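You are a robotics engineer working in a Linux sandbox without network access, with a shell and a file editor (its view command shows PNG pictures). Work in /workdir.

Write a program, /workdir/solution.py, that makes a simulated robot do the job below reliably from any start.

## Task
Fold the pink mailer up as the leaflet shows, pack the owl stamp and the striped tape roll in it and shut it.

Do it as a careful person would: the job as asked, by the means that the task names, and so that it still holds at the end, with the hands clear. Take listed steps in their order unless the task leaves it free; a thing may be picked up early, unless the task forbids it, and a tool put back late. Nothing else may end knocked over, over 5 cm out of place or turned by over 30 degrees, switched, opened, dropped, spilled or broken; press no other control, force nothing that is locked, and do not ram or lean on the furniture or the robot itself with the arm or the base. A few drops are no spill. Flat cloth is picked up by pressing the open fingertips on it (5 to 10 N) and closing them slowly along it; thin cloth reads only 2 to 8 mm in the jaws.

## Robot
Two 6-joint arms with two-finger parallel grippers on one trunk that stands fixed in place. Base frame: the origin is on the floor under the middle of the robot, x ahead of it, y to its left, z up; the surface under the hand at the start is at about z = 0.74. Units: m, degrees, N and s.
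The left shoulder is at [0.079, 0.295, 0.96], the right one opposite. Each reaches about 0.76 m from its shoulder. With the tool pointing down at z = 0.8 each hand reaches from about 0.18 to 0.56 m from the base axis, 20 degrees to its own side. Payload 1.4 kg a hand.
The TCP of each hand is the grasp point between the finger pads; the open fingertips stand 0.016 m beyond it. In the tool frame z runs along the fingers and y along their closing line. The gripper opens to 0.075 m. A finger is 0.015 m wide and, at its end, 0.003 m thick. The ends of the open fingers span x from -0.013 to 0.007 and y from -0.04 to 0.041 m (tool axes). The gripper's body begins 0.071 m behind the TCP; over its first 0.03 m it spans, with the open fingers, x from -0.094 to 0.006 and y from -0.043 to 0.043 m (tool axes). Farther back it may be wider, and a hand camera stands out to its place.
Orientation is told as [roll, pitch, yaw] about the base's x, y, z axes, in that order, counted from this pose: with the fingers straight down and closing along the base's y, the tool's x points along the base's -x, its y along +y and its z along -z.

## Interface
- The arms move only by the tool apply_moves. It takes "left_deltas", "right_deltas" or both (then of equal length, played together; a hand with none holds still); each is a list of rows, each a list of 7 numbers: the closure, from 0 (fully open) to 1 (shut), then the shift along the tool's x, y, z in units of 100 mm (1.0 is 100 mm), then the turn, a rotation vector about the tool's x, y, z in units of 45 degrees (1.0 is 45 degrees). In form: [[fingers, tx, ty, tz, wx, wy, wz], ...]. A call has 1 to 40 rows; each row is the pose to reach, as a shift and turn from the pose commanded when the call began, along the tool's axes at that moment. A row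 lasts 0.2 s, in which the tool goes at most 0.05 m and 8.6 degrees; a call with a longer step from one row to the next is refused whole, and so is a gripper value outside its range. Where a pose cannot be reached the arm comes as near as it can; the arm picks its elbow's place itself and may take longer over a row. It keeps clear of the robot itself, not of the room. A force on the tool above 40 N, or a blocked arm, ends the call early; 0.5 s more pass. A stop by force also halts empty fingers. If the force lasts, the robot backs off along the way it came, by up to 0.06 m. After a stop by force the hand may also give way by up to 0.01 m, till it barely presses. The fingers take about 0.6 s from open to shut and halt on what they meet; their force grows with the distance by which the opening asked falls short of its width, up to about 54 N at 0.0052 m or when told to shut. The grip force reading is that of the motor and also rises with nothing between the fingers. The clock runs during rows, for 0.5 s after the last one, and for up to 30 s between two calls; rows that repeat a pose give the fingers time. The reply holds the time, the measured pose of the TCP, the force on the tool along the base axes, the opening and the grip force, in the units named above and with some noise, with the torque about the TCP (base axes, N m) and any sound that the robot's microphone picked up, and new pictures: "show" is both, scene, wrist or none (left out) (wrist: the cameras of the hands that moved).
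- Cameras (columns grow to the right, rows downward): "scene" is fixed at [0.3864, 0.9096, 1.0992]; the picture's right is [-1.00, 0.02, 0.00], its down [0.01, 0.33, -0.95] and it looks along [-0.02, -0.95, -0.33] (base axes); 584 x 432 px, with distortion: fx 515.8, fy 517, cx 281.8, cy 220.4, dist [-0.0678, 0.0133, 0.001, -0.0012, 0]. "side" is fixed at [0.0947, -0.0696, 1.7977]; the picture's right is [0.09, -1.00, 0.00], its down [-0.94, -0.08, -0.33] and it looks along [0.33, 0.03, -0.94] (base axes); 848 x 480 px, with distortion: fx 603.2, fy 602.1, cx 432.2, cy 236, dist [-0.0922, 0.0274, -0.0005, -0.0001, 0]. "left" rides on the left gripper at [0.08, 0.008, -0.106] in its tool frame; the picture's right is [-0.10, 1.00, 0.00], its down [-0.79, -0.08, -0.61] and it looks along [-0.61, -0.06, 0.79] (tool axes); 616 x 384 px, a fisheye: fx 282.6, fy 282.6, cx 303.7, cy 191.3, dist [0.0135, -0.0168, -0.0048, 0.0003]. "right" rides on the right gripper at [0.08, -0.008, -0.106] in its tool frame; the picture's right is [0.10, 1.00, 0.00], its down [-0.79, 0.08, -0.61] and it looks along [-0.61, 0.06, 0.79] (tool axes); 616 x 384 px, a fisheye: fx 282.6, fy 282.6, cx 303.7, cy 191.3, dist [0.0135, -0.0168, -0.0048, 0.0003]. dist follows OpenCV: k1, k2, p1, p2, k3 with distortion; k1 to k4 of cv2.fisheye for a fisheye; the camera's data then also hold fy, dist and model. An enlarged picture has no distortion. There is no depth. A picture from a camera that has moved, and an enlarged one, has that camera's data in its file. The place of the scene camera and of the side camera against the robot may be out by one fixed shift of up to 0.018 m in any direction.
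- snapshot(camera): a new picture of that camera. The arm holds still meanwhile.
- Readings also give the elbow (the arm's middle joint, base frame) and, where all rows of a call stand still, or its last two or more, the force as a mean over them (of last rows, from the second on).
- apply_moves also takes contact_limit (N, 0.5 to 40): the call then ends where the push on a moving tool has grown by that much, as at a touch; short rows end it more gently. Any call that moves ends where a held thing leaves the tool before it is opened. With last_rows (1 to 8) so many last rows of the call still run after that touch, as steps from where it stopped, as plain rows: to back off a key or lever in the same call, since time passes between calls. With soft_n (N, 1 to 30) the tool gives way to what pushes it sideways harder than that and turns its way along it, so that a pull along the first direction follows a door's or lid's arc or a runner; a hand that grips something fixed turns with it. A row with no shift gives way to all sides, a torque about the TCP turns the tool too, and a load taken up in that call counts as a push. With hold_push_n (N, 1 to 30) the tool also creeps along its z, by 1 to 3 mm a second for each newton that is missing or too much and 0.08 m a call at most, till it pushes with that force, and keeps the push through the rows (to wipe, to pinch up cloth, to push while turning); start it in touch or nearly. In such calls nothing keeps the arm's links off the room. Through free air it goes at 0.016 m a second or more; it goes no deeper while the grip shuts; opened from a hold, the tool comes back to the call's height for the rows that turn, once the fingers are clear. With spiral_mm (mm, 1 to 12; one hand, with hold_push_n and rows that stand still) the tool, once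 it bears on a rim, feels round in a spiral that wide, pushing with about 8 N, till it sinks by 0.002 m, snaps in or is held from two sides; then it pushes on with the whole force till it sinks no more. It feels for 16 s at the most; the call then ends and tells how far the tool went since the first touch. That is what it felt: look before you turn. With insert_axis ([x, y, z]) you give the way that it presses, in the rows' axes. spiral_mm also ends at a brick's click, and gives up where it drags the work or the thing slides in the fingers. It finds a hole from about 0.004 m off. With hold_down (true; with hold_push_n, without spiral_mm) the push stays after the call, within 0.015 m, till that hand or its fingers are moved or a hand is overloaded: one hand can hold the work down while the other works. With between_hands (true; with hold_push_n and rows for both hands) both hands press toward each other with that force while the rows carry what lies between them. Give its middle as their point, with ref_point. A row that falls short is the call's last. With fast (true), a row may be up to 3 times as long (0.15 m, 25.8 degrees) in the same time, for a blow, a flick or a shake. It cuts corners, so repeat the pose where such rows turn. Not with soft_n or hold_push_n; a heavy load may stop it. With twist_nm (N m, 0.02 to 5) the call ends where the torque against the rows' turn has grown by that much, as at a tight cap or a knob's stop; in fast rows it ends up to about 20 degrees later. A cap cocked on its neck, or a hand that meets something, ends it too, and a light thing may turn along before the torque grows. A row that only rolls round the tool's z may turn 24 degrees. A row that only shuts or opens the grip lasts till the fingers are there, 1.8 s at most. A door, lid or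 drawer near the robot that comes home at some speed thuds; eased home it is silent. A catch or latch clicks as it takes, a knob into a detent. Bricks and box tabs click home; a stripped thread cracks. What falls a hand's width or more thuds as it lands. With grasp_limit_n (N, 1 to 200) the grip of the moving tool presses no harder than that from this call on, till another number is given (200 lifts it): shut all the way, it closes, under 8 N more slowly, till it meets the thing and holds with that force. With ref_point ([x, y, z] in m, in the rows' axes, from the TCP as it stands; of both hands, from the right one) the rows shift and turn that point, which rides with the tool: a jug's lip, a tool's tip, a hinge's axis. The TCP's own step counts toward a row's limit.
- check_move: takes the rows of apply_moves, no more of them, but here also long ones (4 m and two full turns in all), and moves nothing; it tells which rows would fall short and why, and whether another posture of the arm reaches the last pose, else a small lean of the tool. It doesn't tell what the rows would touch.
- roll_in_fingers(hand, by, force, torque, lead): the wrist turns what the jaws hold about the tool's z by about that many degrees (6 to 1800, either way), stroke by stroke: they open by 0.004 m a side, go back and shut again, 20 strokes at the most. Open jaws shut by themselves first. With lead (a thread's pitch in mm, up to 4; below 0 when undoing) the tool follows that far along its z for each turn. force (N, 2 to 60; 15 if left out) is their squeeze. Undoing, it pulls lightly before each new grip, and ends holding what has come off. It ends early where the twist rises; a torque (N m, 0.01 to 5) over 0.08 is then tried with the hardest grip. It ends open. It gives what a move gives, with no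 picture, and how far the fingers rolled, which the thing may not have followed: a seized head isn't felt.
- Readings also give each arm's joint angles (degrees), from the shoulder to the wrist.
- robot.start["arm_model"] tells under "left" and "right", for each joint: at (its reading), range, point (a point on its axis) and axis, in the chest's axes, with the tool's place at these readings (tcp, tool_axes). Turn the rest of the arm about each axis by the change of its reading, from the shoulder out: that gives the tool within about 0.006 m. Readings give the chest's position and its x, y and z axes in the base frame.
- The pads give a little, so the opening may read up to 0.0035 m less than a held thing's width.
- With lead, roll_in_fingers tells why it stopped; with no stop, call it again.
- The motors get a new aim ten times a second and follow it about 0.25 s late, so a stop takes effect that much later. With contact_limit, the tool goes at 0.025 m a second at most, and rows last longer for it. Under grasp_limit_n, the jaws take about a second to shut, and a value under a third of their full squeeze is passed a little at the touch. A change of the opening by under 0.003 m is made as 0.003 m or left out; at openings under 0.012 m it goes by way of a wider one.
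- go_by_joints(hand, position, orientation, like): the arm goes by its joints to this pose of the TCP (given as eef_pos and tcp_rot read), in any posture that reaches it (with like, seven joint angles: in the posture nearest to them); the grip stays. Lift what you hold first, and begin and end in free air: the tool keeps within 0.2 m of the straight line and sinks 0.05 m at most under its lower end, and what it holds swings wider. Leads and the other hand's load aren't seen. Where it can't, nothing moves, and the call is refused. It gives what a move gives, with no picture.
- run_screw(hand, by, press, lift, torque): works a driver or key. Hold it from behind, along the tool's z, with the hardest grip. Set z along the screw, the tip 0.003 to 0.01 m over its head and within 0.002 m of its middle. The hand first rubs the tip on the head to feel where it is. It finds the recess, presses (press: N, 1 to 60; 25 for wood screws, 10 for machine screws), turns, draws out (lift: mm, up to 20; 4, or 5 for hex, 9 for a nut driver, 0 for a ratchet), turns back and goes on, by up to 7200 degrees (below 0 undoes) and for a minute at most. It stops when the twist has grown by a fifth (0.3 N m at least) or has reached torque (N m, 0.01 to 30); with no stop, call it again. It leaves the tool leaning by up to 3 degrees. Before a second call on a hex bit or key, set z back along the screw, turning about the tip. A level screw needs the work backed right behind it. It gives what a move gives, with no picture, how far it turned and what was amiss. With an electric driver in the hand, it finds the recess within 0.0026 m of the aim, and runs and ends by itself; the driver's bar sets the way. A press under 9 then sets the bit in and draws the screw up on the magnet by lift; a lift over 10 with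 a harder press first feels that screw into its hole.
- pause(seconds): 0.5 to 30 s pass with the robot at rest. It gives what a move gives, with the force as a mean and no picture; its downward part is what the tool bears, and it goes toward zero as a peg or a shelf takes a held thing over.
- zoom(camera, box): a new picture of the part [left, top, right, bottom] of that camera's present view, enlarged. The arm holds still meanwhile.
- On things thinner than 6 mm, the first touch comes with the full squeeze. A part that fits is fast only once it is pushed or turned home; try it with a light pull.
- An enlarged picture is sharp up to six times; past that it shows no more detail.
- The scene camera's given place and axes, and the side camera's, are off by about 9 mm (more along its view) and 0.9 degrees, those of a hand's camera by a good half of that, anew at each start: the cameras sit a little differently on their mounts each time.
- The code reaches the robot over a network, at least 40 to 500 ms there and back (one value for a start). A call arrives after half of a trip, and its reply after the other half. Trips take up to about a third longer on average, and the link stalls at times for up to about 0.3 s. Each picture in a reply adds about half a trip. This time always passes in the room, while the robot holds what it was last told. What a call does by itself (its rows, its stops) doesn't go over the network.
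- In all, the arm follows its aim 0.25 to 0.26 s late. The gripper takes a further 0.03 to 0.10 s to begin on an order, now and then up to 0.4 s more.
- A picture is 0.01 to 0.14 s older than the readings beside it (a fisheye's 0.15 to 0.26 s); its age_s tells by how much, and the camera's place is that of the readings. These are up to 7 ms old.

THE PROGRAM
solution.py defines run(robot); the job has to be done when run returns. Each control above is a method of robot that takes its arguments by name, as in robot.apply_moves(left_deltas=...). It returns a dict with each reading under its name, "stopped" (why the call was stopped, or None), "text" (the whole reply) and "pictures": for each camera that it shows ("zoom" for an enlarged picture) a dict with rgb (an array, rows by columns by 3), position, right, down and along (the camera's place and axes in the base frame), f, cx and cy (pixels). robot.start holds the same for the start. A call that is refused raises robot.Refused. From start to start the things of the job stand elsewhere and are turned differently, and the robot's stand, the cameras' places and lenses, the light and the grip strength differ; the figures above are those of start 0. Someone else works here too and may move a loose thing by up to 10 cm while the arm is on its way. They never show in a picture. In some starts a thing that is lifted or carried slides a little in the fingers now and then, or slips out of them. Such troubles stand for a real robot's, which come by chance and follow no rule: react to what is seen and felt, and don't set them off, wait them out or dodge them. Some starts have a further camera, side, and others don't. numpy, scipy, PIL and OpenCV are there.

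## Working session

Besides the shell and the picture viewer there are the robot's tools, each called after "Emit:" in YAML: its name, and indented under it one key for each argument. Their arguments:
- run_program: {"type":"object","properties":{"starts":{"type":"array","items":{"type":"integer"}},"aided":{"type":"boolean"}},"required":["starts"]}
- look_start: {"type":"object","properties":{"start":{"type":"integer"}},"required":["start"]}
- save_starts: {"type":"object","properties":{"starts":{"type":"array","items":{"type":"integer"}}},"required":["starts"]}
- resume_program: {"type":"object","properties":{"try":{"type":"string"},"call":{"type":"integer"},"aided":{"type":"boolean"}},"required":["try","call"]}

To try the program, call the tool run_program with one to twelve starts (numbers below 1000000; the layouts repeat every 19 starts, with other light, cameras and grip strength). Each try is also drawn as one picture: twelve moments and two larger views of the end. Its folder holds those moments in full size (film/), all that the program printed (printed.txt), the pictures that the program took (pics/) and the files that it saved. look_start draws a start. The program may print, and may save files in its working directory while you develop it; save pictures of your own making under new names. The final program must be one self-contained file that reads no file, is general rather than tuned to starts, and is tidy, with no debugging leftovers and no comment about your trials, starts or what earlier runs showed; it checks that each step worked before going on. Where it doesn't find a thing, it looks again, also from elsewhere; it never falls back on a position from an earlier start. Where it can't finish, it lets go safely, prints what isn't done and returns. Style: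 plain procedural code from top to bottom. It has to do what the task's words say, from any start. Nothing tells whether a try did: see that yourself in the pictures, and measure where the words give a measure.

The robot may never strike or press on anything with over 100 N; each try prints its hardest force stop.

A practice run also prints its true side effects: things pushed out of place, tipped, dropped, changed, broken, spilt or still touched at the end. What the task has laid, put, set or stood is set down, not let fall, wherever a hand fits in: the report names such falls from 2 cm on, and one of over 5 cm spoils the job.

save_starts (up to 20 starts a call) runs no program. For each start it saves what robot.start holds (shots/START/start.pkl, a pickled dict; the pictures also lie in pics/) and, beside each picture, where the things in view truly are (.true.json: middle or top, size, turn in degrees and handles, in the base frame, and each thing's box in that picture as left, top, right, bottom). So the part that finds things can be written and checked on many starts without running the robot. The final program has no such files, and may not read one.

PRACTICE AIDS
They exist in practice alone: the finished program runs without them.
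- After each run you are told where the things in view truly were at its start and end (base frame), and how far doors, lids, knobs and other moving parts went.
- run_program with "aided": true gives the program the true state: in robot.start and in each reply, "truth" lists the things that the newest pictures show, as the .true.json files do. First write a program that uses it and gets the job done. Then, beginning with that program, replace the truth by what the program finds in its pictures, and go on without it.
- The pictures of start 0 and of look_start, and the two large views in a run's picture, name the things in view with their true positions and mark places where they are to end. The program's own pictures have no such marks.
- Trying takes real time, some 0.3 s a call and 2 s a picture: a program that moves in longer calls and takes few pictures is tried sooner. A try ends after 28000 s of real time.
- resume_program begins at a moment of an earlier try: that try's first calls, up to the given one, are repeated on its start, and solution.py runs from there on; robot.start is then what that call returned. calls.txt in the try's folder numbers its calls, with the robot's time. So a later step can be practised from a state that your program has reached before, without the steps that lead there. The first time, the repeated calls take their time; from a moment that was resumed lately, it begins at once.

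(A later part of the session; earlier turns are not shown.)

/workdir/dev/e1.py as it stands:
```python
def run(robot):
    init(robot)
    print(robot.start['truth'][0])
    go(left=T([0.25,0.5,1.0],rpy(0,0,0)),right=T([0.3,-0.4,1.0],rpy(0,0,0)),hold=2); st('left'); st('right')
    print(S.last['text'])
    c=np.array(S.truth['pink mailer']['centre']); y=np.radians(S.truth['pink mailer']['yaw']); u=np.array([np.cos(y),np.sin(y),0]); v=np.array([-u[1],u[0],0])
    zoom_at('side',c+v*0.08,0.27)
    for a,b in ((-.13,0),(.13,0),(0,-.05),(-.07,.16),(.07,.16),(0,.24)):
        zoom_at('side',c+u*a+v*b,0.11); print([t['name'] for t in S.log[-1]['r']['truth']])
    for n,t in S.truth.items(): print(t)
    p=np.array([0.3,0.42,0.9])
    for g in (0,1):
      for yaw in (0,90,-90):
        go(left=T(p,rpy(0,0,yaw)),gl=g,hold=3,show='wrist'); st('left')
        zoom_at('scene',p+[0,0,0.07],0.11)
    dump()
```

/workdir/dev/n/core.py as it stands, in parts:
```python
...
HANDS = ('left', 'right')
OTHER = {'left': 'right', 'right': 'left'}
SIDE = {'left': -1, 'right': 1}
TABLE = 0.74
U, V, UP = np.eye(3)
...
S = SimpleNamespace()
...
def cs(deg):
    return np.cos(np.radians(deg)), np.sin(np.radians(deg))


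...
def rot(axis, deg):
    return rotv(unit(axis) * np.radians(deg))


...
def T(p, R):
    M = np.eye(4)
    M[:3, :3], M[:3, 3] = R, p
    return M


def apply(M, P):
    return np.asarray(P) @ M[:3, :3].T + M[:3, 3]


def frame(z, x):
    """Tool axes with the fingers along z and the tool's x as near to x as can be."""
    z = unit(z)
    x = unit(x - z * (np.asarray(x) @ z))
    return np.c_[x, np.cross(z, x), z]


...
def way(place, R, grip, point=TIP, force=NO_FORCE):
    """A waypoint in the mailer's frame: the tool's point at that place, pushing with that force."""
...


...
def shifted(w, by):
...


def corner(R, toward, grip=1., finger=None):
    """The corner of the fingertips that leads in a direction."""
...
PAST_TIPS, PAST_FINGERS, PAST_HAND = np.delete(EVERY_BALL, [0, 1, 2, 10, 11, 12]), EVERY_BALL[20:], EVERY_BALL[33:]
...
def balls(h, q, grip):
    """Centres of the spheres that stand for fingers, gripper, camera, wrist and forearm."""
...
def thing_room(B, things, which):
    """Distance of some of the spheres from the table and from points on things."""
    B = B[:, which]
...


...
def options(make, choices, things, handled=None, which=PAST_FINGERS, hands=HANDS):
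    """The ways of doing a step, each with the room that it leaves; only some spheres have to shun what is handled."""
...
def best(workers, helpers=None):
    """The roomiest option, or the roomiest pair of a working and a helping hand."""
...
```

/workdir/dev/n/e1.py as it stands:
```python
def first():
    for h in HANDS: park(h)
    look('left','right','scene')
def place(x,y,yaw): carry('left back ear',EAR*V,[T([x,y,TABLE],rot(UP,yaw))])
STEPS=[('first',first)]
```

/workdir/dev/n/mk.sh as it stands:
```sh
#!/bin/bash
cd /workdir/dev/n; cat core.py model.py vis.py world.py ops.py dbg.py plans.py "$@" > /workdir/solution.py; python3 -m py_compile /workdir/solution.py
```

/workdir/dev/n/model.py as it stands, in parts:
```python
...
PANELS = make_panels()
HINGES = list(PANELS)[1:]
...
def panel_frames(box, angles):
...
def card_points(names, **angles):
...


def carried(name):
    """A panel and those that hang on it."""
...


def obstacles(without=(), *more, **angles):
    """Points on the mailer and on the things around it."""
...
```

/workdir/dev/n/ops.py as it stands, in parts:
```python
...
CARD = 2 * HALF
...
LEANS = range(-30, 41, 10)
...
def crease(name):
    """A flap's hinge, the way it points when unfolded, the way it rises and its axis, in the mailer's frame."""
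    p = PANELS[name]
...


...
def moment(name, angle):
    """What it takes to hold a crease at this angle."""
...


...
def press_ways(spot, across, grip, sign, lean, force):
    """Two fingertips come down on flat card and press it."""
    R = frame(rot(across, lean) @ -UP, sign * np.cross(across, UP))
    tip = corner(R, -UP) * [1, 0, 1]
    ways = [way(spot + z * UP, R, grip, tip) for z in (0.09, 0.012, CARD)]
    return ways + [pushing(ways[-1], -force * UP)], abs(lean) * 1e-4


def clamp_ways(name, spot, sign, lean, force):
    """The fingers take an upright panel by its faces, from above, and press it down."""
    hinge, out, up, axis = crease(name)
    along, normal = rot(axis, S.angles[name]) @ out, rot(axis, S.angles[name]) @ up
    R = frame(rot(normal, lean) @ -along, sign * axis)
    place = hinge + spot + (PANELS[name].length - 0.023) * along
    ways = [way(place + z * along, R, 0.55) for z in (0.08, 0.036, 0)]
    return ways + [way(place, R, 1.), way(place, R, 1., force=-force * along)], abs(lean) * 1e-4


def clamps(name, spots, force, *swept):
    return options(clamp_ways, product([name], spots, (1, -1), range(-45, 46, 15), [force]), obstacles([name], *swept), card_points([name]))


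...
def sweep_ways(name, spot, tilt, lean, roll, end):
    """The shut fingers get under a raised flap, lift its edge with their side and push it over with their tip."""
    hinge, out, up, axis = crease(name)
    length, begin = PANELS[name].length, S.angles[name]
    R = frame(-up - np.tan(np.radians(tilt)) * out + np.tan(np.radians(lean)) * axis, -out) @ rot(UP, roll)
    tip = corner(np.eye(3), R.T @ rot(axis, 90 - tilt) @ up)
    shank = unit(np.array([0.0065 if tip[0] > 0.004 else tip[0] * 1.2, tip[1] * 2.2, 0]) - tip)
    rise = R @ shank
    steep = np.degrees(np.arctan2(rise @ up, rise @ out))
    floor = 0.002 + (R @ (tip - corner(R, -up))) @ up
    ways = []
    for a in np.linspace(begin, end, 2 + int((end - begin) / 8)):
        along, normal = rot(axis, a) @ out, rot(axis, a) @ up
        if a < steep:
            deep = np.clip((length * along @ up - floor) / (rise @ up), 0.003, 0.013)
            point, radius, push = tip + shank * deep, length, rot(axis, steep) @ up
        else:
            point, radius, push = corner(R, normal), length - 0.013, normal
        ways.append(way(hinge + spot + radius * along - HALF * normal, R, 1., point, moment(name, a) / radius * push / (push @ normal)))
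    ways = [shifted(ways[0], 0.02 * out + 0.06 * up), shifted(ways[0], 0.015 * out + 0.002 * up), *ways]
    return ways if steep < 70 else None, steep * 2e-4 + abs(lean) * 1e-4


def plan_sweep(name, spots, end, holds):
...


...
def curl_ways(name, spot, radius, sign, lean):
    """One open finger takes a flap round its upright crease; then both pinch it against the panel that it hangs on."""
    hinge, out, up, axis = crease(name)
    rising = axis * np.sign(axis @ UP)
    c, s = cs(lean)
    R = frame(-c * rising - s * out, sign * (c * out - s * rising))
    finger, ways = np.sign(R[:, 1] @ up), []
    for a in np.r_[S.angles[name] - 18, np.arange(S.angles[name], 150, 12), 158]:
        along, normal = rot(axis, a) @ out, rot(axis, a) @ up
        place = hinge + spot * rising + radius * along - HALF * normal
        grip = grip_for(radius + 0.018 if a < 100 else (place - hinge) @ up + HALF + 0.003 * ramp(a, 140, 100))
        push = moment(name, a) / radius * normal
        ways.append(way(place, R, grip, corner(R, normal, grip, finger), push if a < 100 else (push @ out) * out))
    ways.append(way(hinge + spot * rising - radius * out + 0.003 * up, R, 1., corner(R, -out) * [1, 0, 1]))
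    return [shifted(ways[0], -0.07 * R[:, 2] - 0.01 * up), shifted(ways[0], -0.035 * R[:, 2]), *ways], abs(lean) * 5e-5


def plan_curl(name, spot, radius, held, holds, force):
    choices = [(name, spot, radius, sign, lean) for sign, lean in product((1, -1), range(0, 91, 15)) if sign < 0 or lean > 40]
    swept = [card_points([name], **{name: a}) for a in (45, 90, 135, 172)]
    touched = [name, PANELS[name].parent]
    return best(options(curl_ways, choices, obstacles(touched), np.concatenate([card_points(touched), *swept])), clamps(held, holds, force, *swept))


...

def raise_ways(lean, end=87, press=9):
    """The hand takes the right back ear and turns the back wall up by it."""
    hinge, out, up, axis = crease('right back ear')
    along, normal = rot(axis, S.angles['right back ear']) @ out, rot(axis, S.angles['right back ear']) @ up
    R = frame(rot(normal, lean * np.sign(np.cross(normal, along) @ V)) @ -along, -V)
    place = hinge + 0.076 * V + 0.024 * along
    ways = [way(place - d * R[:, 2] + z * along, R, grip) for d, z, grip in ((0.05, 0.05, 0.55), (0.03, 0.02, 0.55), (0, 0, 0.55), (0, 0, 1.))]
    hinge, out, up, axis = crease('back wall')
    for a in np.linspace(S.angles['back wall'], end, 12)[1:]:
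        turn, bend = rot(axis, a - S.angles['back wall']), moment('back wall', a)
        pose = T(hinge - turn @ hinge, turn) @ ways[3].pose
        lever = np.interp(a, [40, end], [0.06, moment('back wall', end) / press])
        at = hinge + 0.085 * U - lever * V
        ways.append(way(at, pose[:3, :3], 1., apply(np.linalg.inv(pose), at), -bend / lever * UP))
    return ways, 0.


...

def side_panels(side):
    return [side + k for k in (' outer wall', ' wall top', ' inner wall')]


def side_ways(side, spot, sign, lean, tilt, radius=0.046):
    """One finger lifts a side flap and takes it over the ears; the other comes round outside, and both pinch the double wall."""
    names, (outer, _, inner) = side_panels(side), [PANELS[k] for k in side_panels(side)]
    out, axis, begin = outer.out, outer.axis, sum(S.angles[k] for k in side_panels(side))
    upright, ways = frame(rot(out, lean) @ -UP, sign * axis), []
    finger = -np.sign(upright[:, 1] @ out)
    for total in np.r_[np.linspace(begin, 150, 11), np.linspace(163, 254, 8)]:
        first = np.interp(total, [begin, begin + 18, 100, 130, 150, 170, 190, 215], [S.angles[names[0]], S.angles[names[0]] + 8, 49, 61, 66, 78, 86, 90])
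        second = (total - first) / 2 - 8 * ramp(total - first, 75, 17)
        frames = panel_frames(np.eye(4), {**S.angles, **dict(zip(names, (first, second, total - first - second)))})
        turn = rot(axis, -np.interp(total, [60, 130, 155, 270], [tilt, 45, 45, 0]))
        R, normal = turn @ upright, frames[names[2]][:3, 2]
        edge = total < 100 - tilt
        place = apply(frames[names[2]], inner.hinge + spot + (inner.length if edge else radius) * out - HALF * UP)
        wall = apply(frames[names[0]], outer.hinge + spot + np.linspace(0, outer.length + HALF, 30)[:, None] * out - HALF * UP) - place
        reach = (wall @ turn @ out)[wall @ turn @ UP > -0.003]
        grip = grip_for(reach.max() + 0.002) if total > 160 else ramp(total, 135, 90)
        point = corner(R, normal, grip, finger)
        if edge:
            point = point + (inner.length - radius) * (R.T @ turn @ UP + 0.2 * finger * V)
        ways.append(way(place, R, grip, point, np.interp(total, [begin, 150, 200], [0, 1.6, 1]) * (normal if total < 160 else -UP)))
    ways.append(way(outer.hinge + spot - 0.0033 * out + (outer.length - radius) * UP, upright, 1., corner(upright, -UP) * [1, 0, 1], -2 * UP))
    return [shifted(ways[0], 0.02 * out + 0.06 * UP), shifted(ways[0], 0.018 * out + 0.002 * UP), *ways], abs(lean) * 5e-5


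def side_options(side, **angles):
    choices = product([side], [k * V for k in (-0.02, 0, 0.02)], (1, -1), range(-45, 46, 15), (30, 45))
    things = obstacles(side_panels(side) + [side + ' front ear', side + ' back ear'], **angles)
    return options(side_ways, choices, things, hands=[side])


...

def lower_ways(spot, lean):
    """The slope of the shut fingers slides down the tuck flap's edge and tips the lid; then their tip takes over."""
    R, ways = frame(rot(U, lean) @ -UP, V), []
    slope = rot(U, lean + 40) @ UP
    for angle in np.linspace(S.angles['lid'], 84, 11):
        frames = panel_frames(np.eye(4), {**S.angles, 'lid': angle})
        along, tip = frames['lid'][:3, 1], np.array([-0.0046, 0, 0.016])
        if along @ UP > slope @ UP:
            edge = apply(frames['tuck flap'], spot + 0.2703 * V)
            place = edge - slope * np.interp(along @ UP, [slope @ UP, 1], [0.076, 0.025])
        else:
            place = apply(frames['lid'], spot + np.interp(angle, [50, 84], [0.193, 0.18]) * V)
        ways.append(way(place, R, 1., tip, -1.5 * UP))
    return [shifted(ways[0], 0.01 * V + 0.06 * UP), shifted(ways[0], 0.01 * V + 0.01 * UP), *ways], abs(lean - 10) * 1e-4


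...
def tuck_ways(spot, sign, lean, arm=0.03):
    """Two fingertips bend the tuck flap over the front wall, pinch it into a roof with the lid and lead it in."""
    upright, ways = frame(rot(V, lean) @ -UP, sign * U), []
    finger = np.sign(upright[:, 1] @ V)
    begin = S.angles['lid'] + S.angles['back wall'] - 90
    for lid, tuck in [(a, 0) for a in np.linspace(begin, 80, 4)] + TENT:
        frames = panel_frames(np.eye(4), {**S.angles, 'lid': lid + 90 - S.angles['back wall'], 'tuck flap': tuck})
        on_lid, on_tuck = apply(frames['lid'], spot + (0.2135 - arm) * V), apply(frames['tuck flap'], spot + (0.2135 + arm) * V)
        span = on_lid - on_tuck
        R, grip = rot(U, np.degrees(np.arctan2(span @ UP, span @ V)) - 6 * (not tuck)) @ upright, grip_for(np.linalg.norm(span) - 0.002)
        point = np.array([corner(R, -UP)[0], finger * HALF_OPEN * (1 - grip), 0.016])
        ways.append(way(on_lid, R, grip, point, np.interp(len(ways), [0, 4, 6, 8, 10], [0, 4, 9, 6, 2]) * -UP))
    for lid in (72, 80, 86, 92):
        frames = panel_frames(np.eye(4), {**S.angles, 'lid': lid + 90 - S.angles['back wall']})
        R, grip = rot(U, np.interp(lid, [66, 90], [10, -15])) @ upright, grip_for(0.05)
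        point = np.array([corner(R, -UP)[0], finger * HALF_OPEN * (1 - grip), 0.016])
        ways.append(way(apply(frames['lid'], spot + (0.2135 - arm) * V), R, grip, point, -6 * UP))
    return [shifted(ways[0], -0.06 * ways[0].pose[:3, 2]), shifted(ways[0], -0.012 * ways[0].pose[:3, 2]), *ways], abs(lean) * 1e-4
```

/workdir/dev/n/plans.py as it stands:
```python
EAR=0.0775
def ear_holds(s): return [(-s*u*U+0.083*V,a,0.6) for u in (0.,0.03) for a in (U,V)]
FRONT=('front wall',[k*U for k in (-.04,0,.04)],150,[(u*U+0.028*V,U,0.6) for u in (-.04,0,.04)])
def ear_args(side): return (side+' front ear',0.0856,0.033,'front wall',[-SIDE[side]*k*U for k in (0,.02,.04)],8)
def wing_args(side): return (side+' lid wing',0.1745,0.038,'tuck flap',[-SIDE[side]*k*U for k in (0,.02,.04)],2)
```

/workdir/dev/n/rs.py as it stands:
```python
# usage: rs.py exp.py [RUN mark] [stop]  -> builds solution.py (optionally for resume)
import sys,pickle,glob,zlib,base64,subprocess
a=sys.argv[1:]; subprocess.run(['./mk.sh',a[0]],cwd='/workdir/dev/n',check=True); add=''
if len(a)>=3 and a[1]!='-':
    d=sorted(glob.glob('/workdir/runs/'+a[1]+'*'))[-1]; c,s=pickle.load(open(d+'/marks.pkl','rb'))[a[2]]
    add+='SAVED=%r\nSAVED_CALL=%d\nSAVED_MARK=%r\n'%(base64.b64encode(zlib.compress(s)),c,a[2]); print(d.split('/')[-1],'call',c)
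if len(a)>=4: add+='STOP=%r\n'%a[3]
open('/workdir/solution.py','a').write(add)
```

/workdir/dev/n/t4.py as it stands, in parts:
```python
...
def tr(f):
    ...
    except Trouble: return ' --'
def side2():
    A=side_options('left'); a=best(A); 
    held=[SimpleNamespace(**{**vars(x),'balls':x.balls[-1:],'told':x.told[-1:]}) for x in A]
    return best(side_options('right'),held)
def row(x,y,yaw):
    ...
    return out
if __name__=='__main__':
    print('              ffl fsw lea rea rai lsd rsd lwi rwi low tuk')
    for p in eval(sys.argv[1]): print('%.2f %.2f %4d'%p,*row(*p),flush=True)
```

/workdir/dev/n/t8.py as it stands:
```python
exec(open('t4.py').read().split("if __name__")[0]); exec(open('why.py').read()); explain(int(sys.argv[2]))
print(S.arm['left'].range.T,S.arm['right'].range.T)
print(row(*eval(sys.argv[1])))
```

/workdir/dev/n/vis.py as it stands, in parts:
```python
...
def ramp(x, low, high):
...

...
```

```bash
cd /workdir/dev/n; python3 - <<'EOF'
s=open('ops.py').read()
s=s.replace("""    ways = [way(place + z * along, R, 0.55) for z in (0.08, 0.036, 0)]
    return ways + [way(place, R, 1.), way(place, R, 1., force=-force * along)], abs(lean) * 1e-4""","""    ways = [way(place + z * along, R, 0.55) for z in (0.05, 0.034, 0)]
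    return ways + [way(place, R, 1.), way(place, R, 1., force=-force * along)], abs(lean) * 5e-5""")
s=s.replace("(1, -1), range(-45, 46, 15), [force])","(1, -1), range(-60, 61, 15), [force])")
s=s.replace("""        ways.append(way(place, R, grip, corner(R, normal, grip, finger), push if a < 100 else (push @ out) * out))
""","""        ways.append(way(place, R, grip, corner(R, normal, grip, finger) + ahead * ramp(a, 0, 25), push if a < 100 else (push @ out) * out))
""").replace("""    finger, ways = np.sign(R[:, 1] @ up), []
""","""    finger, ways = np.sign(R[:, 1] @ up), []
    ahead = R.T @ -out * 0.018 * np.tan(np.radians(max(0, 41 - lean))) * (sign > 0)
""").replace("R, 1., corner(R, -out) * [1, 0, 1]))\n    return [shifted(ways[0], -0.07 * R[:, 2] - 0.01 * up), shifted(ways[0], -0.035 * R[:, 2]), *ways], abs(lean) * 5e-5","R, 1., corner(R, -out) * [1, 0, 1] + ahead))\n    return [shifted(ways[0], -0.03 * R[:, 2] - 0.015 * up), shifted(ways[0], -0.015 * R[:, 2] - 0.005 * up), *ways], 0.3 * np.linalg.norm(ahead)")
s=s.replace("product((1, -1), range(0, 91, 15)) if sign < 0 or lean > 40]","product((1, -1), range(0, 91, 15))]")
a=s.index("def raise_ways"); b=s.index("def side_panels")
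s=s[:a]+'''def raise_ways(side, lean, end, press=9):
    """The hand takes a back ear and turns the back wall up by it."""
    ear = side + ' back ear'
    hinge, out, up, axis = crease(ear)
    along, normal = rot(axis, S.angles[ear]) @ out, rot(axis, S.angles[ear]) @ up
    back = np.cross(up, U)
    c, s = cs(lean)
    R = frame(-c * along - s * back, -back)
    place = hinge + 0.076 * back + 0.024 * along
    ways = [way(place + z * along, R, 0.55) for z in (0.05, 0.034, 0)] + [way(place, R, 1.)]
    hinge, out, up, axis = crease('back wall')
    for a in np.linspace(S.angles['back wall'], end, 10)[1:]:
        turn = rot(axis, a - S.angles['back wall'])
        pose = T(hinge - turn @ hinge, turn) @ ways[3].pose
        lever = np.interp(a, [50, 87], [0.06, moment('back wall', 87) / press])
        at = hinge + SIDE[side] * 0.085 * U - lever * V
        ways.append(way(at, pose[:3, :3], 1., apply(np.linalg.inv(pose), at), -moment('back wall', a) / lever * UP))
    return ways, 0.


def raisings(side, leans, end):
    moving = carried('back wall')
    swept = np.concatenate([card_points(moving, **{'back wall': a}) for a in np.linspace(S.angles['back wall'], end, 4)])
    return options(raise_ways, product([side], leans, [end]), obstacles(moving), swept, PAST_HAND)


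'''+s[b:]
s=s.replace("return options(side_ways, choices, things, hands=[side])","return options(side_ways, choices, things)")
s=s.replace("return [shifted(ways[0], 0.02 * out + 0.06 * UP), shifted(ways[0], 0.018 * out + 0.002 * UP), *ways], abs(lean) * 5e-5","return [shifted(ways[0], 0.02 * out + 0.035 * UP), shifted(ways[0], 0.018 * out + 0.002 * UP), *ways], abs(lean) * 5e-5")
s=s.replace("ways = [shifted(ways[0], 0.02 * out + 0.06 * up), shifted","ways = [shifted(ways[0], 0.02 * out + 0.035 * up), shifted")
s=s.replace("for z in (0.09, 0.012, CARD)]","for z in (0.05, 0.012, CARD)]")
a=s.index("def lower_ways"); b=s.index("TENT =")
s=s[:a]+'''def lower_ways(spot, roll, lean):
    """The side of the shut fingers slides down the tuck flap's edge and tips the lid; then their tip takes over."""
    slope, ways = rot(U, 50) @ UP, []
    flank = {0: 40, 90: 17, 180: 0}[abs(roll)]
    for angle in np.linspace(S.angles['lid'], 84, 11):
        frames = panel_frames(np.eye(4), {**S.angles, 'lid': angle})
        along = frames['lid'][:3, 1]
        R = rot(U, min(50 - flank, 100 - angle)) @ frame(rot(V, lean) @ -UP, V) @ rot(UP, roll)
        if along @ UP > slope @ UP:
            place = apply(frames['tuck flap'], spot + 0.2703 * V) - slope * np.interp(along @ UP, [slope @ UP, 1], [0.076, 0.025])
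        else:
            place = apply(frames['lid'], spot + np.interp(angle, [50, 84], [0.193, 0.18]) * V)
        ways.append(way(place, R, 1., corner(R, -V), -1.5 * UP))
    return [shifted(ways[0], 0.02 * V + 0.02 * UP), shifted(ways[0], 0.01 * V + 0.01 * UP), *ways], abs(lean) * 1e-4


'''+s[b:]
s=s.replace("return [shifted(ways[0], -0.06 * ways[0].pose[:3, 2]), shifted(ways[0], -0.012","return [shifted(ways[0], -0.03 * ways[0].pose[:3, 2]), shifted(ways[0], -0.012")
s=s.replace("R, grip = rot(U, np.degrees(np.arctan2(span @ UP, span @ V)) - 6 * (not tuck)) @ upright","R, grip = rot(U, np.degrees(np.arctan2(span @ UP, span @ V))) @ upright")
open('ops.py','w').write(s)
s=open('t4.py').read()
a=s.index("def side2"); b=s.index("if __name__")
s=s[:a]+'''def row(x,y,yaw,only=None):
    S.box=T([x,y,TABLE],rot(UP,yaw)); a=S.angles; a.update(dict.fromkeys(HINGES,0.)); out={}
    def do(k,f):
        if not only or k in only: out[k]=tr(f)
    a.update({'left back ear':101,'right back ear':101})
    do('ffl',lambda:best(options(flip_ways,product(['front wall'],[k*0.045*U for k in (-1,1)],(1,-1),LEANS,[.008]),obstacles())))
    a.update({'front wall':14,'left inner wall':17,'right inner wall':17})
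    do('fsw',lambda:plan_sweep(*FRONT)); a['front wall']=85
    for s in HANDS: do(s[0]+'ea',lambda:plan_curl(*ear_args(s))); a[s+' front ear']=101
    for s in HANDS:
        a['back wall']=0; do(s[0]+'r1',lambda:best(raisings(s,(5,20,35),60)))
        a['back wall']=29; R=raisings(s,(44,50,56),87); a['back wall']=87
        do(OTHER[s][0]+'s1',lambda:best(side_options(OTHER[s]),R))
    for s in HANDS:
        a.update(dict.fromkeys(side_panels(OTHER[s]),90)); a.update(dict(zip(side_panels(s),(0,0,17))))
        do(s[0]+'s2',lambda:best(side_options(s),side_holds(OTHER[s])))
    for s in HANDS: a.update(dict.fromkeys(side_panels(s),90))
    for s in HANDS: do(s[0]+'wi',lambda:plan_curl(*wing_args(s))); a[s+' lid wing']=101
    lid=carried('lid')
    do('low',lambda:best(options(lower_ways,product([k*U for k in (-.03,.03)],(0,90,-90,180),(-20,0,20)),obstacles(lid)))); a['lid']=44
    do('tuk',lambda:best(options(tuck_ways,product([k*U for k in (-.03,.03)],(1,-1),range(-30,31,15)),obstacles(lid+['front wall']))))
    return out
'''+'''if __name__=='__main__':
    for i,p in enumerate(eval(sys.argv[1])):
        o=row(*p,sys.argv[2:])
        if not i: print('              ',*o)
        print('%.2f %.2f %4d '%p,*o.values(),flush=True)
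'''
open('t4.py','w').write(s)
open('plans.py','a').write('''def side_holds(done):
    outer=done+' outer wall'
    return clamps('front wall',[SIDE[done]*k*U for k in (.02,.045)],10)+options(clamp_ways,product([outer],[k*V for k in (-.02,0,.02)],(1,-1),range(-60,61,15),[10]),obstacles(side_panels(done)+[done+' front ear',done+' back ear']))
''')
EOF
python3 rs.py e1.py; (python3 t4.py "[(x,y,a) for a in (-30,-50,-70,-90) for x in (.30,.36,.42) for y in (.04,.12,.2)]" > /tmp/a.txt &  python3 t4.py "[(x,y,a) for a in (-110,-130,-150,-170) for x in (.30,.36,.42) for y in (.04,.12,.2)]" > /tmp/b.txt; wait); cat /tmp/a.txt /tmp/b.txt
```

```text
               ffl fsw lea rea lr1 rs1 rr1 ls1 ls2 rs2 lwi rwi low tuk
0.30 0.04  -30  l23 r17  --  --  --  --  --  --  -- r 8  --  -- r57 l26
0.30 0.12  -30  l23 r17  -- r 3  --  --  --  --  -- r 5  --  -- r57 l31
0.30 0.20  -30  l23 r17  --  --  --  --  --  --  -- r 4  --  -- l44 l25
0.36 0.04  -30  l23 r24  -- r15  --  --  --  --  -- r13  --  -- r57 l47
0.36 0.12  -30  l23 r24  -- r14  --  --  --  --  -- r17  --  -- r62 l47
0.36 0.20  -30  l23 r24  --  --  --  --  --  --  -- r 4  --  -- l49 l41
0.42 0.04  -30  l23 r24  -- r 3  --  --  --  --  --  --  --  -- r55 l51
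0.42 0.12  -30  l23 r24  -- r 7  --  --  --  --  --  --  --  -- l58 l42
0.42 0.20  -30  l23 r23  --  --  --  --  --  --  --  --  --  -- l47 l49
0.30 0.04  -50  l23 r 6  -- r 1  --  --  --  --  -- r10  --  -- r46 l17
0.30 0.12  -50  l23 r 6  -- r 4  --  --  --  --  -- r 6  --  -- l52 l20
0.30 0.20  -50  l23  --  -- r 4  --  --  --  --  -- r 4  --  -- l57 l 4
0.36 0.04  -50  l23 r22  -- r19  --  --  --  --  -- r17  --  -- r57 l48
0.36 0.12  -50  l23 r22 l 6 r16  --  --  --  --  -- r12  --  -- l57 l45
0.36 0.20  -50  l27 r20 l 6 r14  --  --  --  --  -- r10  --  -- l57 l19
0.42 0.04  -50  l27 r24 l 6 r26  --  --  --  --  -- r17  --  -- r52 l50
0.42 0.12  -50  l27 r22 l17 r26  --  --  --  --  -- r17  --  -- l53 l29
0.42 0.20  -50  l28 r24 l18  --  --  --  --  --  -- r17  --  -- l57  --
0.30 0.04  -70  l 8  --  -- r 4  --  --  --  --  -- r 6 l 3 r 9 l52 l 9
0.30 0.12  -70  l12  --  -- r 4  --  --  --  --  -- r 3 l 9 r 9 l52 l 6
0.30 0.20  -70  l10  --  -- r 4  --  --  --  --  -- r 6 l 9 r 3 l52  --
0.36 0.04  -70  l23  -- l 7 r26  --  --  --  --  -- r17 l 3  -- l57 l 8
0.36 0.12  -70  l28  -- l 7 r26  --  --  --  --  -- r17 l 9  -- l57  --
0.36 0.20  -70  l24  -- l 7 r26  --  --  --  --  -- r17  --  -- l57  --
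0.42 0.04  -70  l21 r13 l21 r26  --  --  --  -- l11 r17  --  -- l54  --
0.42 0.12  -70  l26 r16 l20 r26  --  --  --  -- l16 r17  --  -- l57  --
0.42 0.20  -70  l23 r18 l28 r26  --  --  --  -- l17 r17  --  -- l57  --
0.30 0.04  -90   --  --  --  --  --  --  --  --  --  -- l 9 r 3 l53  --
0.30 0.12  -90   --  --  --  --  --  --  --  --  --  -- l 9 r 3 l53  --
0.30 0.20  -90   --  --  --  --  --  --  --  --  --  -- l 9 r 3 l50  --
0.36 0.04  -90  l22  -- l28 r26  --  --  --  -- l17 r17 l 9 r 3 l57  --
0.36 0.12  -90  r20  -- l29 r26  --  --  --  -- l17 r17 l 9 r 3 l57  --
0.36 0.20  -90  l13  -- l29 r26  --  --  --  -- l17 r17 l 4 r 3 l51  --
0.42 0.04  -90  l15 r 7 l28 r26  --  --  --  -- l17 r17 l 9 r 6 l57  --
0.42 0.12  -90  l 6 r 7 l29 r26  --  --  --  -- l17 r17 l 4 r 3 l57  --
0.42 0.20  -90   -- r 6 l29 r26  --  --  --  -- l17 r17  -- r 2 l57  --
               ffl fsw lea rea lr1 rs1 rr1 ls1 ls2 rs2 lwi rwi low tuk
0.30 0.04 -110  r 9  -- l 3  --  --  --  --  -- l12  -- l 9 r 3 l43 r10
0.30 0.12 -110  l 5  -- l 3  --  --  --  --  -- l12  -- l 4 r 3 l43 r11
0.30 0.20 -110  r10  -- l 3  --  --  --  --  -- l12  -- l 3 r 3 l31  --
0.36 0.04 -110  r28 l 0 l29 r 2  --  --  --  -- l17  --  -- r 3 l57 r25
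0.36 0.12 -110  r23 l 7 l29 r 2  --  --  --  -- l17 r 4  --  -- l57 r36
0.36 0.20 -110  r21  -- l29 r 2  --  --  --  -- l17 r 5 l 0  -- l50  --
0.42 0.04 -110  r24 l18 l29 r26  --  --  --  -- l17 r14  --  -- l57  --
0.42 0.12 -110  r26 l18 l29 r26  --  --  --  -- l17 r17  --  -- l57  --
0.42 0.20 -110  r26  -- l29 r 8  --  --  --  -- l17 r17  --  -- l51  --
0.30 0.04 -130  r18 l 6  --  --  --  --  --  -- l10  --  --  -- l50 r13
0.30 0.12 -130  l 1 l 6  --  --  --  --  --  -- l10  -- l 0 r 1 l45 r 3
0.30 0.20 -130  l 6 l 6  --  --  --  --  --  -- l10  --  -- r 2 l47  --
0.36 0.04 -130  r23 l22 l21  --  --  --  --  -- l13  --  --  -- l57 r51
0.36 0.12 -130  r26 l20 l22  --  --  --  --  -- l13  --  --  -- l56 r51
0.36 0.20 -130  l14  -- l22  --  --  --  --  -- l13  --  -- r 3 l54 r15
0.42 0.04 -130  r27 l23 l29 r 4  --  --  --  -- l17 r 5  --  -- l51 r52
0.42 0.12 -130  r27 l15 l28 r 4  --  --  --  -- l17 r 5  --  -- l63 r49
0.42 0.20 -130  r26  -- l18  --  --  --  --  -- l17 r 5  -- r 0 l63  --
0.30 0.04 -150  r22 l17  --  --  --  --  --  -- l10  --  --  -- l61 r 9
0.30 0.12 -150  l 2 l17  --  --  --  --  --  -- l 7  --  --  -- l50  --
0.30 0.20 -150  l13 l16  --  --  --  --  --  -- l 3  --  -- r 0 l54  --
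0.36 0.04 -150  r23 l24 l 7  --  --  --  --  -- l13  --  --  -- l63 r48
0.36 0.12 -150  l13 l24 l 7  --  --  --  --  -- l13  --  --  -- l63  --
0.36 0.20 -150  l28 l20 l 7  --  --  --  --  --  --  --  --  -- l64  --
0.42 0.04 -150  r27 l24 l18  --  --  --  --  --  --  --  --  -- l63 r49
0.42 0.12 -150  r28 l23 l18  --  --  --  --  --  --  --  -- r 2 l63 r19
0.42 0.20 -150  l26 l 9 l11  --  --  --  --  --  --  --  -- r 2 l64  --
0.30 0.04 -170  r27 l21  --  --  --  --  --  --  --  --  --  -- l63 r 2
0.30 0.12 -170  l18 l21  --  --  --  --  --  --  --  --  --  -- l64  --
0.30 0.20 -170  l21 l21  --  --  --  --  --  --  --  --  -- r 2 l61  --
0.36 0.04 -170  r19 l21 l 7  --  --  --  --  --  --  --  --  -- l64 r 3
0.36 0.12 -170  l28 l21 l 7  --  --  --  --  --  --  --  --  -- l64  --
0.36 0.20 -170  l27 l21  --  --  --  --  --  --  --  --  --  -- l61 l27
0.42 0.04 -170  r24 l21 l 7  --  --  --  --  --  --  --  --  -- l64 r14
0.42 0.12 -170  l27 l21 l 7  --  --  --  --  --  --  --  --  -- l65  --
0.42 0.20 -170  l27 l14  --  --  --  --  --  --  --  --  --  -- l62 l28
```

```bash
cd /workdir/dev/n; sed -i 's/print(row(\*eval(sys.argv\[1\])))/print(row(*eval(sys.argv[1]),sys.argv[3:]))/; /range.T/d' t8.py; python3 t8.py "(.40,.1,-120)" 3 rr1 ls1; python3 t8.py "(.40,.1,-90)" 3 lwi rwi | tail -28
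```

```text
  # raise_ways
      l  44  87  |  -69 J3@2=-19  -40 held:J5a@4  12 thing:f4@12
      l  50  87  |  -114 J3@2=-41  -38 held:J5a@2  5 thing:f3@3
      l  56  87  |  -159 J3@2=-63  -38 held:J5a@0  -5 beam:up2@2
      r  44  87  |  -185 J3@2=-76  -42 held:J5a@6  -27 beam:up2@2
      r  50  87  |  -214 J3@2=-91  -39 held:J5a@7  -38 beam:up2@2
      r  56  87  |  -244 J3@2=-106  -51 beam:up2@2  -41 held:J5a@7
  # raise_ways
      l  5  60  |  -27 held:J5a@2  -26 J3@0=3  16 thing:f4@12
      l  20  60  |  -138 J3@0=-53  -35 held:J5b@4  -2 beam:up2@2
      l  35  60  |  -245 J3@0=-106  -59 beam:up2@2  -50 table:up0@2
      r  5  60  |  -43 J3@0=-6  -39 held:J5a@2  16 thing:f4@12
      r  20  60  |  -84 J3@0=-26  -42 held:J5a@5  29 thing:f4@12
      r  35  60  |  -127 J3@0=-47  -40 held:J5a@7  11 beam:up3@2
  # raise_ways
      l  44  87  |  -70 J3@2=-19  -41 held:J5a@4  12 thing:f4@12
      l  50  87  |  -115 J3@2=-42  -39 held:J5a@2  6 thing:f3@3
      l  56  87  |  -160 J3@2=-64  -37 held:J5a@0  -22 beam:up2@2
      r  44  87  |  -42 held:J5a@5  -30 J4@0=103  12 thing:f4@12
      r  50  87  |  -42 held:J5a@2  -38 J4@0=107  17 thing:f4@12
      r  56  87  |  -47 J4@0=111  -40 held:J5a@9  21 thing:f4@12
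  # side_ways
      l  [0 0.02 0]  -1  -45  30  |  17 table:cam@2  21 thing:f7@19  51 J5@11=35
      l  [-0 -0.02 -0]  -1  -30  30  |  15 thing:f4@20  30 table:f4@2  56 J5@11=38
      l  [-0 -0.02 -0]  -1  -30  45  |  15 thing:f4@20  23 table:f4@2  48 J4@0=64
      r  [0 0.02 0]  1  -45  30  |  -703 J3@1=-335  -78 table:up0@14  -69 beam:up2@18
      r  [0 0 0]  1  -45  30  |  -710 J3@1=-339  -77 table:up0@15  -72 beam:up2@18
      r  [-0 -0.02 -0]  1  -45  30  |  -719 J3@1=-344  -78 table:up0@15  -69 beam:fore4@20
{'rr1': ' --', 'ls1': ' --'}
      l  0.174  0.038  -1  45  |  9 thing:f4@17  12 held:body@17  18 J4@0=79
      l  0.174  0.038  -1  30  |  4 thing:f4@17  22 J4@0=77  30 held:body@17
      l  0.174  0.038  -1  15  |  3 thing:f4@17  19 J4@0=79  39 held:body@17
      r  0.174  0.038  1  0  |  -311 J3@0=-140  -63 beam:up2@0  -40 table:up0@0
      r  0.174  0.038  1  15  |  -441 J3@0=-205  -70 beam:up2@9  -50 table:up0@8
      r  0.174  0.038  -1  0  |  -463 J3@0=-216  -72 beam:up2@11  -51 table:up0@9
  # clamp_ways
      l  [0.02 0 0]  -1  45  2  |  32 J4@0=72  39 held:body@2  66 thing:f4@3
      l  [0 0 0]  -1  60  2  |  28 held:body@2  41 J5@0=31  47 thing:cam@2
      l  [0 0 0]  -1  45  2  |  28 J4@0=74  41 held:body@2  66 thing:f4@3
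      r  [0.04 0 0]  1  -60  2  |  55 held:body@2  56 thing:f4@3  59 J5@0=39
      r  [0.04 0 0]  1  -45  2  |  40 J4@0=68  57 held:body@2  66 thing:f4@3
      r  [0.02 0 0]  1  -60  2  |  40 held:body@2  56 thing:f4@3  62 J5@0=41
  # curl_ways
      l  0.174  0.038  1  0  |  -70 J3@0=-19  -4 thing:body@2  41 held:body@2
      l  0.174  0.038  1  15  |  -149 J3@0=-59  -6 thing:body@2  16 held:body@2
      l  0.174  0.038  -1  0  |  -162 J3@0=-65  -3 thing:body@17  14 held:body@2
      r  0.174  0.038  1  60  |  3 thing:f5@17  23 held:body@17  45 J5@0=33
      r  0.174  0.038  1  75  |  2 held:body@17  3 thing:f5@17  17 J5@0=18
      r  0.174  0.038  1  45  |  2 thing:f3@17  31 held:body@17  61 J4@0=57
  # clamp_ways
      l  [-0.02 -0 -0]  -1  60  2  |  38 J4@0=69  40 held:body@2  56 thing:f4@3
      l  [-0.02 -0 -0]  1  45  2  |  35 J4@0=71  35 thing:f5@3  42 held:body@2
      l  [-0.04 -0 -0]  1  45  2  |  28 J4@0=74  39 thing:f3@3  55 held:body@2
      r  [0 0 0]  1  -60  2  |  28 held:body@2  47 thing:cam@2  64 J5@0=42
      r  [-0.02 -0 -0]  1  -60  2  |  22 held:body@2  43 thing:cam@2  67 J5@0=43
      r  [-0.04 -0 -0]  1  -60  2  |  20 held:body@2  34 thing:cam@2  69 J5@0=45
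{'lwi': 'l 9', 'rwi': 'r 3'}
```

```bash
cd /workdir/dev/n; python3 - <<'EOF'
s=open('ops.py').read()
s=s.replace("def raise_ways(side, lean, end, press=9):","def raise_ways(side, lean, fold, end, press=9):")
s=s.replace("""    along, normal = rot(axis, S.angles[ear]) @ out, rot(axis, S.angles[ear]) @ up
    back = np.cross(up, U)
""","""    along, back = rot(axis, fold) @ out, np.cross(up, U)
""")
s=s.replace("""    ways = [way(place + z * along, R, 0.55) for z in (0.05, 0.034, 0)] + [way(place, R, 1.)]
""","""    free = rot(axis, S.angles[ear]) @ out
    ways = [way(hinge + 0.076 * back + r * free, R, 0.5) for r in (0.07, 0.056)] + [way(place, R, 0.5), way(place, R, 1.)]
""")
a=s.index("def raisings"); b=s.index("def side_panels")
s=s[:a]+'''def raisings(side, leans, end):
    moving = carried('back wall')
    found = options(raise_ways, product([side], leans, (100, 88, 76), [end]), obstacles(moving))
    raised = cKDTree(card_points(moving, **{'back wall': end}))
    for o in found:
        o.room = min(o.room, thing_room(o.balls[-1:], raised, PAST_HAND))
    return found


'''+s[b:]
s=s.replace("touched = [name, PANELS[name].parent]","touched = [name, PANELS[name].parent, held]")
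open('ops.py','w').write(s)
s=open('t4.py').read()
s=s.replace("""        do(OTHER[s][0]+'s1',lambda:best(side_options(OTHER[s]),R))
""","""        do(s[0]+'r2',lambda:best(R)); do(OTHER[s][0]+'s1',lambda:best(side_options(OTHER[s]),R))
        a['back wall']=0; do(s[0]+'r0',lambda:best(raisings(s,(44,50,56),87))); a['back wall']=87
""")
open('t4.py','w').write(s)
EOF
python3 rs.py e1.py; K="lr1 lr2 lr0 rs1 rr1 rr2 rr0 ls1 lwi rwi"; (python3 t4.py "[(x,y,a) for a in (-30,-50,-70,-90) for x in (.27,.32,.37,.42) for y in (.04,.12,.2)]" $K > /tmp/a.txt &  python3 t4.py "[(x,y,a) for a in (-110,-130,-150,-170) for x in (.27,.32,.37,.42) for y in (.04,.12,.2)]" $K > /tmp/b.txt; wait); paste /tmp/a.txt /tmp/b.txt
```

```text
               lr1 lr2 rs1 lr0 rr1 rr2 ls1 rr0 lwi rwi	               lr1 lr2 rs1 lr0 rr1 rr2 ls1 rr0 lwi rwi
0.27 0.04  -30   --  --  --  -- l25 l22  -- l 8  --  --	0.27 0.04 -110  l21 l 4  --  --  --  --  --  -- l15 r19
0.27 0.12  -30  l 2  --  --  -- l30 l22  -- l 8  --  --	0.27 0.12 -110  l23 l13  --  --  --  --  --  -- l15 r19
0.27 0.20  -30  l 2  --  --  -- l30 l22  -- l12  --  --	0.27 0.20 -110  l26 l14  --  --  --  --  --  -- l 9 r 9
0.32 0.04  -30  l17 l 3 r 3  -- l29 l22  -- l 8  --  --	0.32 0.04 -110  l24 l18  --  -- l16 r11 l 8  -- l14 r19
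0.32 0.12  -30  l26 l 6 r 6  -- l30 l22  -- l12  --  --	0.32 0.12 -110  l24 l18  --  -- l16 r 2 l 1  -- l 3 r 9
0.32 0.20  -30  l29 l22 r17 l 8 l29 l24  -- l 8  --  --	0.32 0.20 -110  l24 l18  --  -- l16 l 1  --  --  -- r 2
0.37 0.04  -30  l30 l21 r17 l 6 l29 l22  -- l 8  --  --	0.37 0.04 -110  l 7  --  --  -- r33 r21 l17  --  -- r12
0.37 0.12  -30  l30 l21 r14 l12 l29 l22  -- l 8  --  --	0.37 0.12 -110  l24 l 4 r 2  -- r30 r21 l17  --  --  --
0.37 0.20  -30  l30 l22 r 4 l12 l29 l22  -- l 4  --  --	0.37 0.20 -110  l24 l13 r 6  -- l24 l13  --  --  --  --
0.42 0.04  -30  l33 l24  -- l12 l29 l20  --  --  --  --	0.42 0.04 -110   --  --  --  -- r24 r18 l17  --  --  --
0.42 0.12  -30  l33 l24  -- l12 l29 l22  --  --  --  --	0.42 0.12 -110   --  --  --  -- r24  --  --  --  --  --
0.42 0.20  -30  l33 l24  -- l 6 l29 l17  --  --  --  --	0.42 0.20 -110  l14  --  --  -- l15  --  --  --  --  --
0.27 0.04  -50   --  --  --  -- l29 l22  -- l 9 l 3  --	0.27 0.04 -130  r29 r22  -- r 8  --  --  --  --  -- r 1
0.27 0.12  -50   --  --  --  -- l29 l24  -- l 8 l 3  --	0.27 0.12 -130  r25 l19  --  --  --  --  --  --  --  --
0.27 0.20  -50   --  --  --  -- l29 l24  -- l 8  --  --	0.27 0.20 -130  l29 l21  --  --  --  --  --  --  --  --
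0.32 0.04  -50  l28 l17 r15 l 8 l29 l22  -- l 3  --  --	0.32 0.04 -130  r29 r22  --  -- r25 r16 l11  --  --  --
0.32 0.12  -50  l27 l13 r13 l 6 l29 l22  --  --  --  --	0.32 0.12 -130  l24 l13  --  -- r19 r 3 l 3  --  -- r 1
0.32 0.20  -50  l25 l 8 r 8  -- l29 l22  --  --  --  --	0.32 0.20 -130  l24 l18  --  -- l19 l 1  --  --  -- r 5
0.37 0.04  -50  l29 l22 r17 l 8 l29 l17  --  --  --  --	0.37 0.04 -130  r16  --  --  -- r30 r22 l17 r12  --  --
0.37 0.12  -50  l29 l22 r17  -- l29 l17  --  --  --  --	0.37 0.12 -130  l16  --  --  -- r29 r21 l17 r12  --  --
0.37 0.20  -50  l29 l17 r16  -- l29 l17  --  --  --  --	0.37 0.20 -130  l16 l13  --  -- r28 r21 l17 r 6  -- r 2
0.42 0.04  -50  l33 l24 r17  -- l16  --  --  --  --  --	0.42 0.04 -130   --  --  --  -- r33 r24 l17 r 6  --  --
0.42 0.12  -50  l33 l22 r17  -- l16  --  --  --  --  --	0.42 0.12 -130   --  --  --  -- r33 r24 l17 r 1  --  --
0.42 0.20  -50  l33 l21 r17  -- l16 l13  --  --  --  --	0.42 0.20 -130  l16  --  --  -- r33 r21 l17  --  -- r 0
0.27 0.04  -70   --  --  --  -- r24 l 9  --  -- l19 r19	0.27 0.04 -150  r23 r17  -- r 0  --  --  --  --  --  --
0.27 0.12  -70   --  --  --  -- l24 l19  --  -- l19 r19	0.27 0.12 -150  l24 l18  --  --  --  --  --  --  --  --
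0.27 0.20  -70   --  --  --  -- l24 l21  --  -- l15 r19	0.27 0.20 -150  l29 l22  --  --  --  --  --  --  -- r 3
0.32 0.04  -70  l19 l 9 r 9  -- r24 l17  --  -- l19 r14	0.32 0.04 -150  r25 r22  -- r 2 l16  --  --  --  --  --
0.32 0.12  -70  l23 l 5 r 5  -- l29 l17  --  -- l19 r19	0.32 0.12 -150  l16 l13  --  -- l16 l16  --  --  --  --
0.32 0.20  -70  l21 l 0 r 0  -- l29 l22  --  --  -- r 2	0.32 0.20 -150  l29 l21  --  -- l28 l14  --  --  --  --
0.37 0.04  -70  l33 l18 r17  -- l16  --  --  -- l19  --	0.37 0.04 -150  r25  --  --  -- r23 r22 l17 r 6  --  --
0.37 0.12  -70  l33 l17 r16  -- l16 l13  --  -- l19  --	0.37 0.12 -150  l16  --  --  -- l24 r14 l 3  --  --  --
0.37 0.20  -70  l28 l17 r16  -- l16 l13  --  --  --  --	0.37 0.20 -150  l16 l16  --  -- l25 l17  --  --  --  --
0.42 0.04  -70  l24 l19 r17  --  --  --  --  --  --  --	0.42 0.04 -150   --  --  --  -- r28 r24  -- r 6  --  --
0.42 0.12  -70  l24 l19 r17  --  --  --  --  --  --  --	0.42 0.12 -150   --  --  --  -- l24 r24  -- r 6  -- r 2
0.42 0.20  -70  l24 l18 r17  -- l16  --  --  --  --  --	0.42 0.20 -150  l16  --  --  -- l24 l21  --  --  -- r 2
0.27 0.04  -90  l 2  --  --  --  --  --  --  -- l19 r19	0.27 0.04 -170  l16 l13  --  --  --  --  --  --  --  --
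0.27 0.12  -90  l 5  --  --  --  --  --  --  -- l15 r19	0.27 0.12 -170  l29 l22  --  --  --  --  --  --  --  --
0.27 0.20  -90  l 3  --  --  -- l 0  --  --  -- l15 r19	0.27 0.20 -170  l29 l24  -- l 2 l 2  --  --  --  --  --
0.32 0.04  -90  l24 l10 r 8  -- r24 r 8 l 8  -- l19 r19	0.32 0.04 -170  l16  --  --  -- l16 l13  --  --  --  --
0.32 0.12  -90  l26 l11 r 8  -- r24 l 6 l 4  -- l15 r19	0.32 0.12 -170  l22 l17  --  -- l21 l17  --  --  --  --
0.32 0.20  -90  l23 l12 r 8  -- l24 l10  --  -- l15 r19	0.32 0.20 -170  l29 l22  --  -- l29 l17  -- l 4  -- r 1
0.37 0.04  -90  l24 l18 r17  -- r24 r10 l10  -- l19 r19	0.37 0.04 -170  r 3  --  --  -- l24 l18  --  --  --  --
0.37 0.12  -90  l24 l18 r17  -- l16  --  --  -- l15 r19	0.37 0.12 -170  l16 l13  --  -- l33 l21  --  --  --  --
0.37 0.20  -90  l24 l18 r17  -- l16 l13  --  -- l 8 r15	0.37 0.20 -170  l29 l22  --  -- l29 l21  -- l 3  --  --
0.42 0.04  -90  l20  --  --  --  --  --  --  -- l19 r19	0.42 0.04 -170   --  --  --  -- l24 l13  --  --  --  --
0.42 0.12  -90  l24  --  --  --  --  --  --  -- l 5 r19	0.42 0.12 -170  l16  --  --  -- l29 l21  --  --  --  --
0.42 0.20  -90  l24  --  --  -- l16  --  --  --  -- r 2	0.42 0.20 -170  l16 l13  --  -- l33 l21  --  --  --  --
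```

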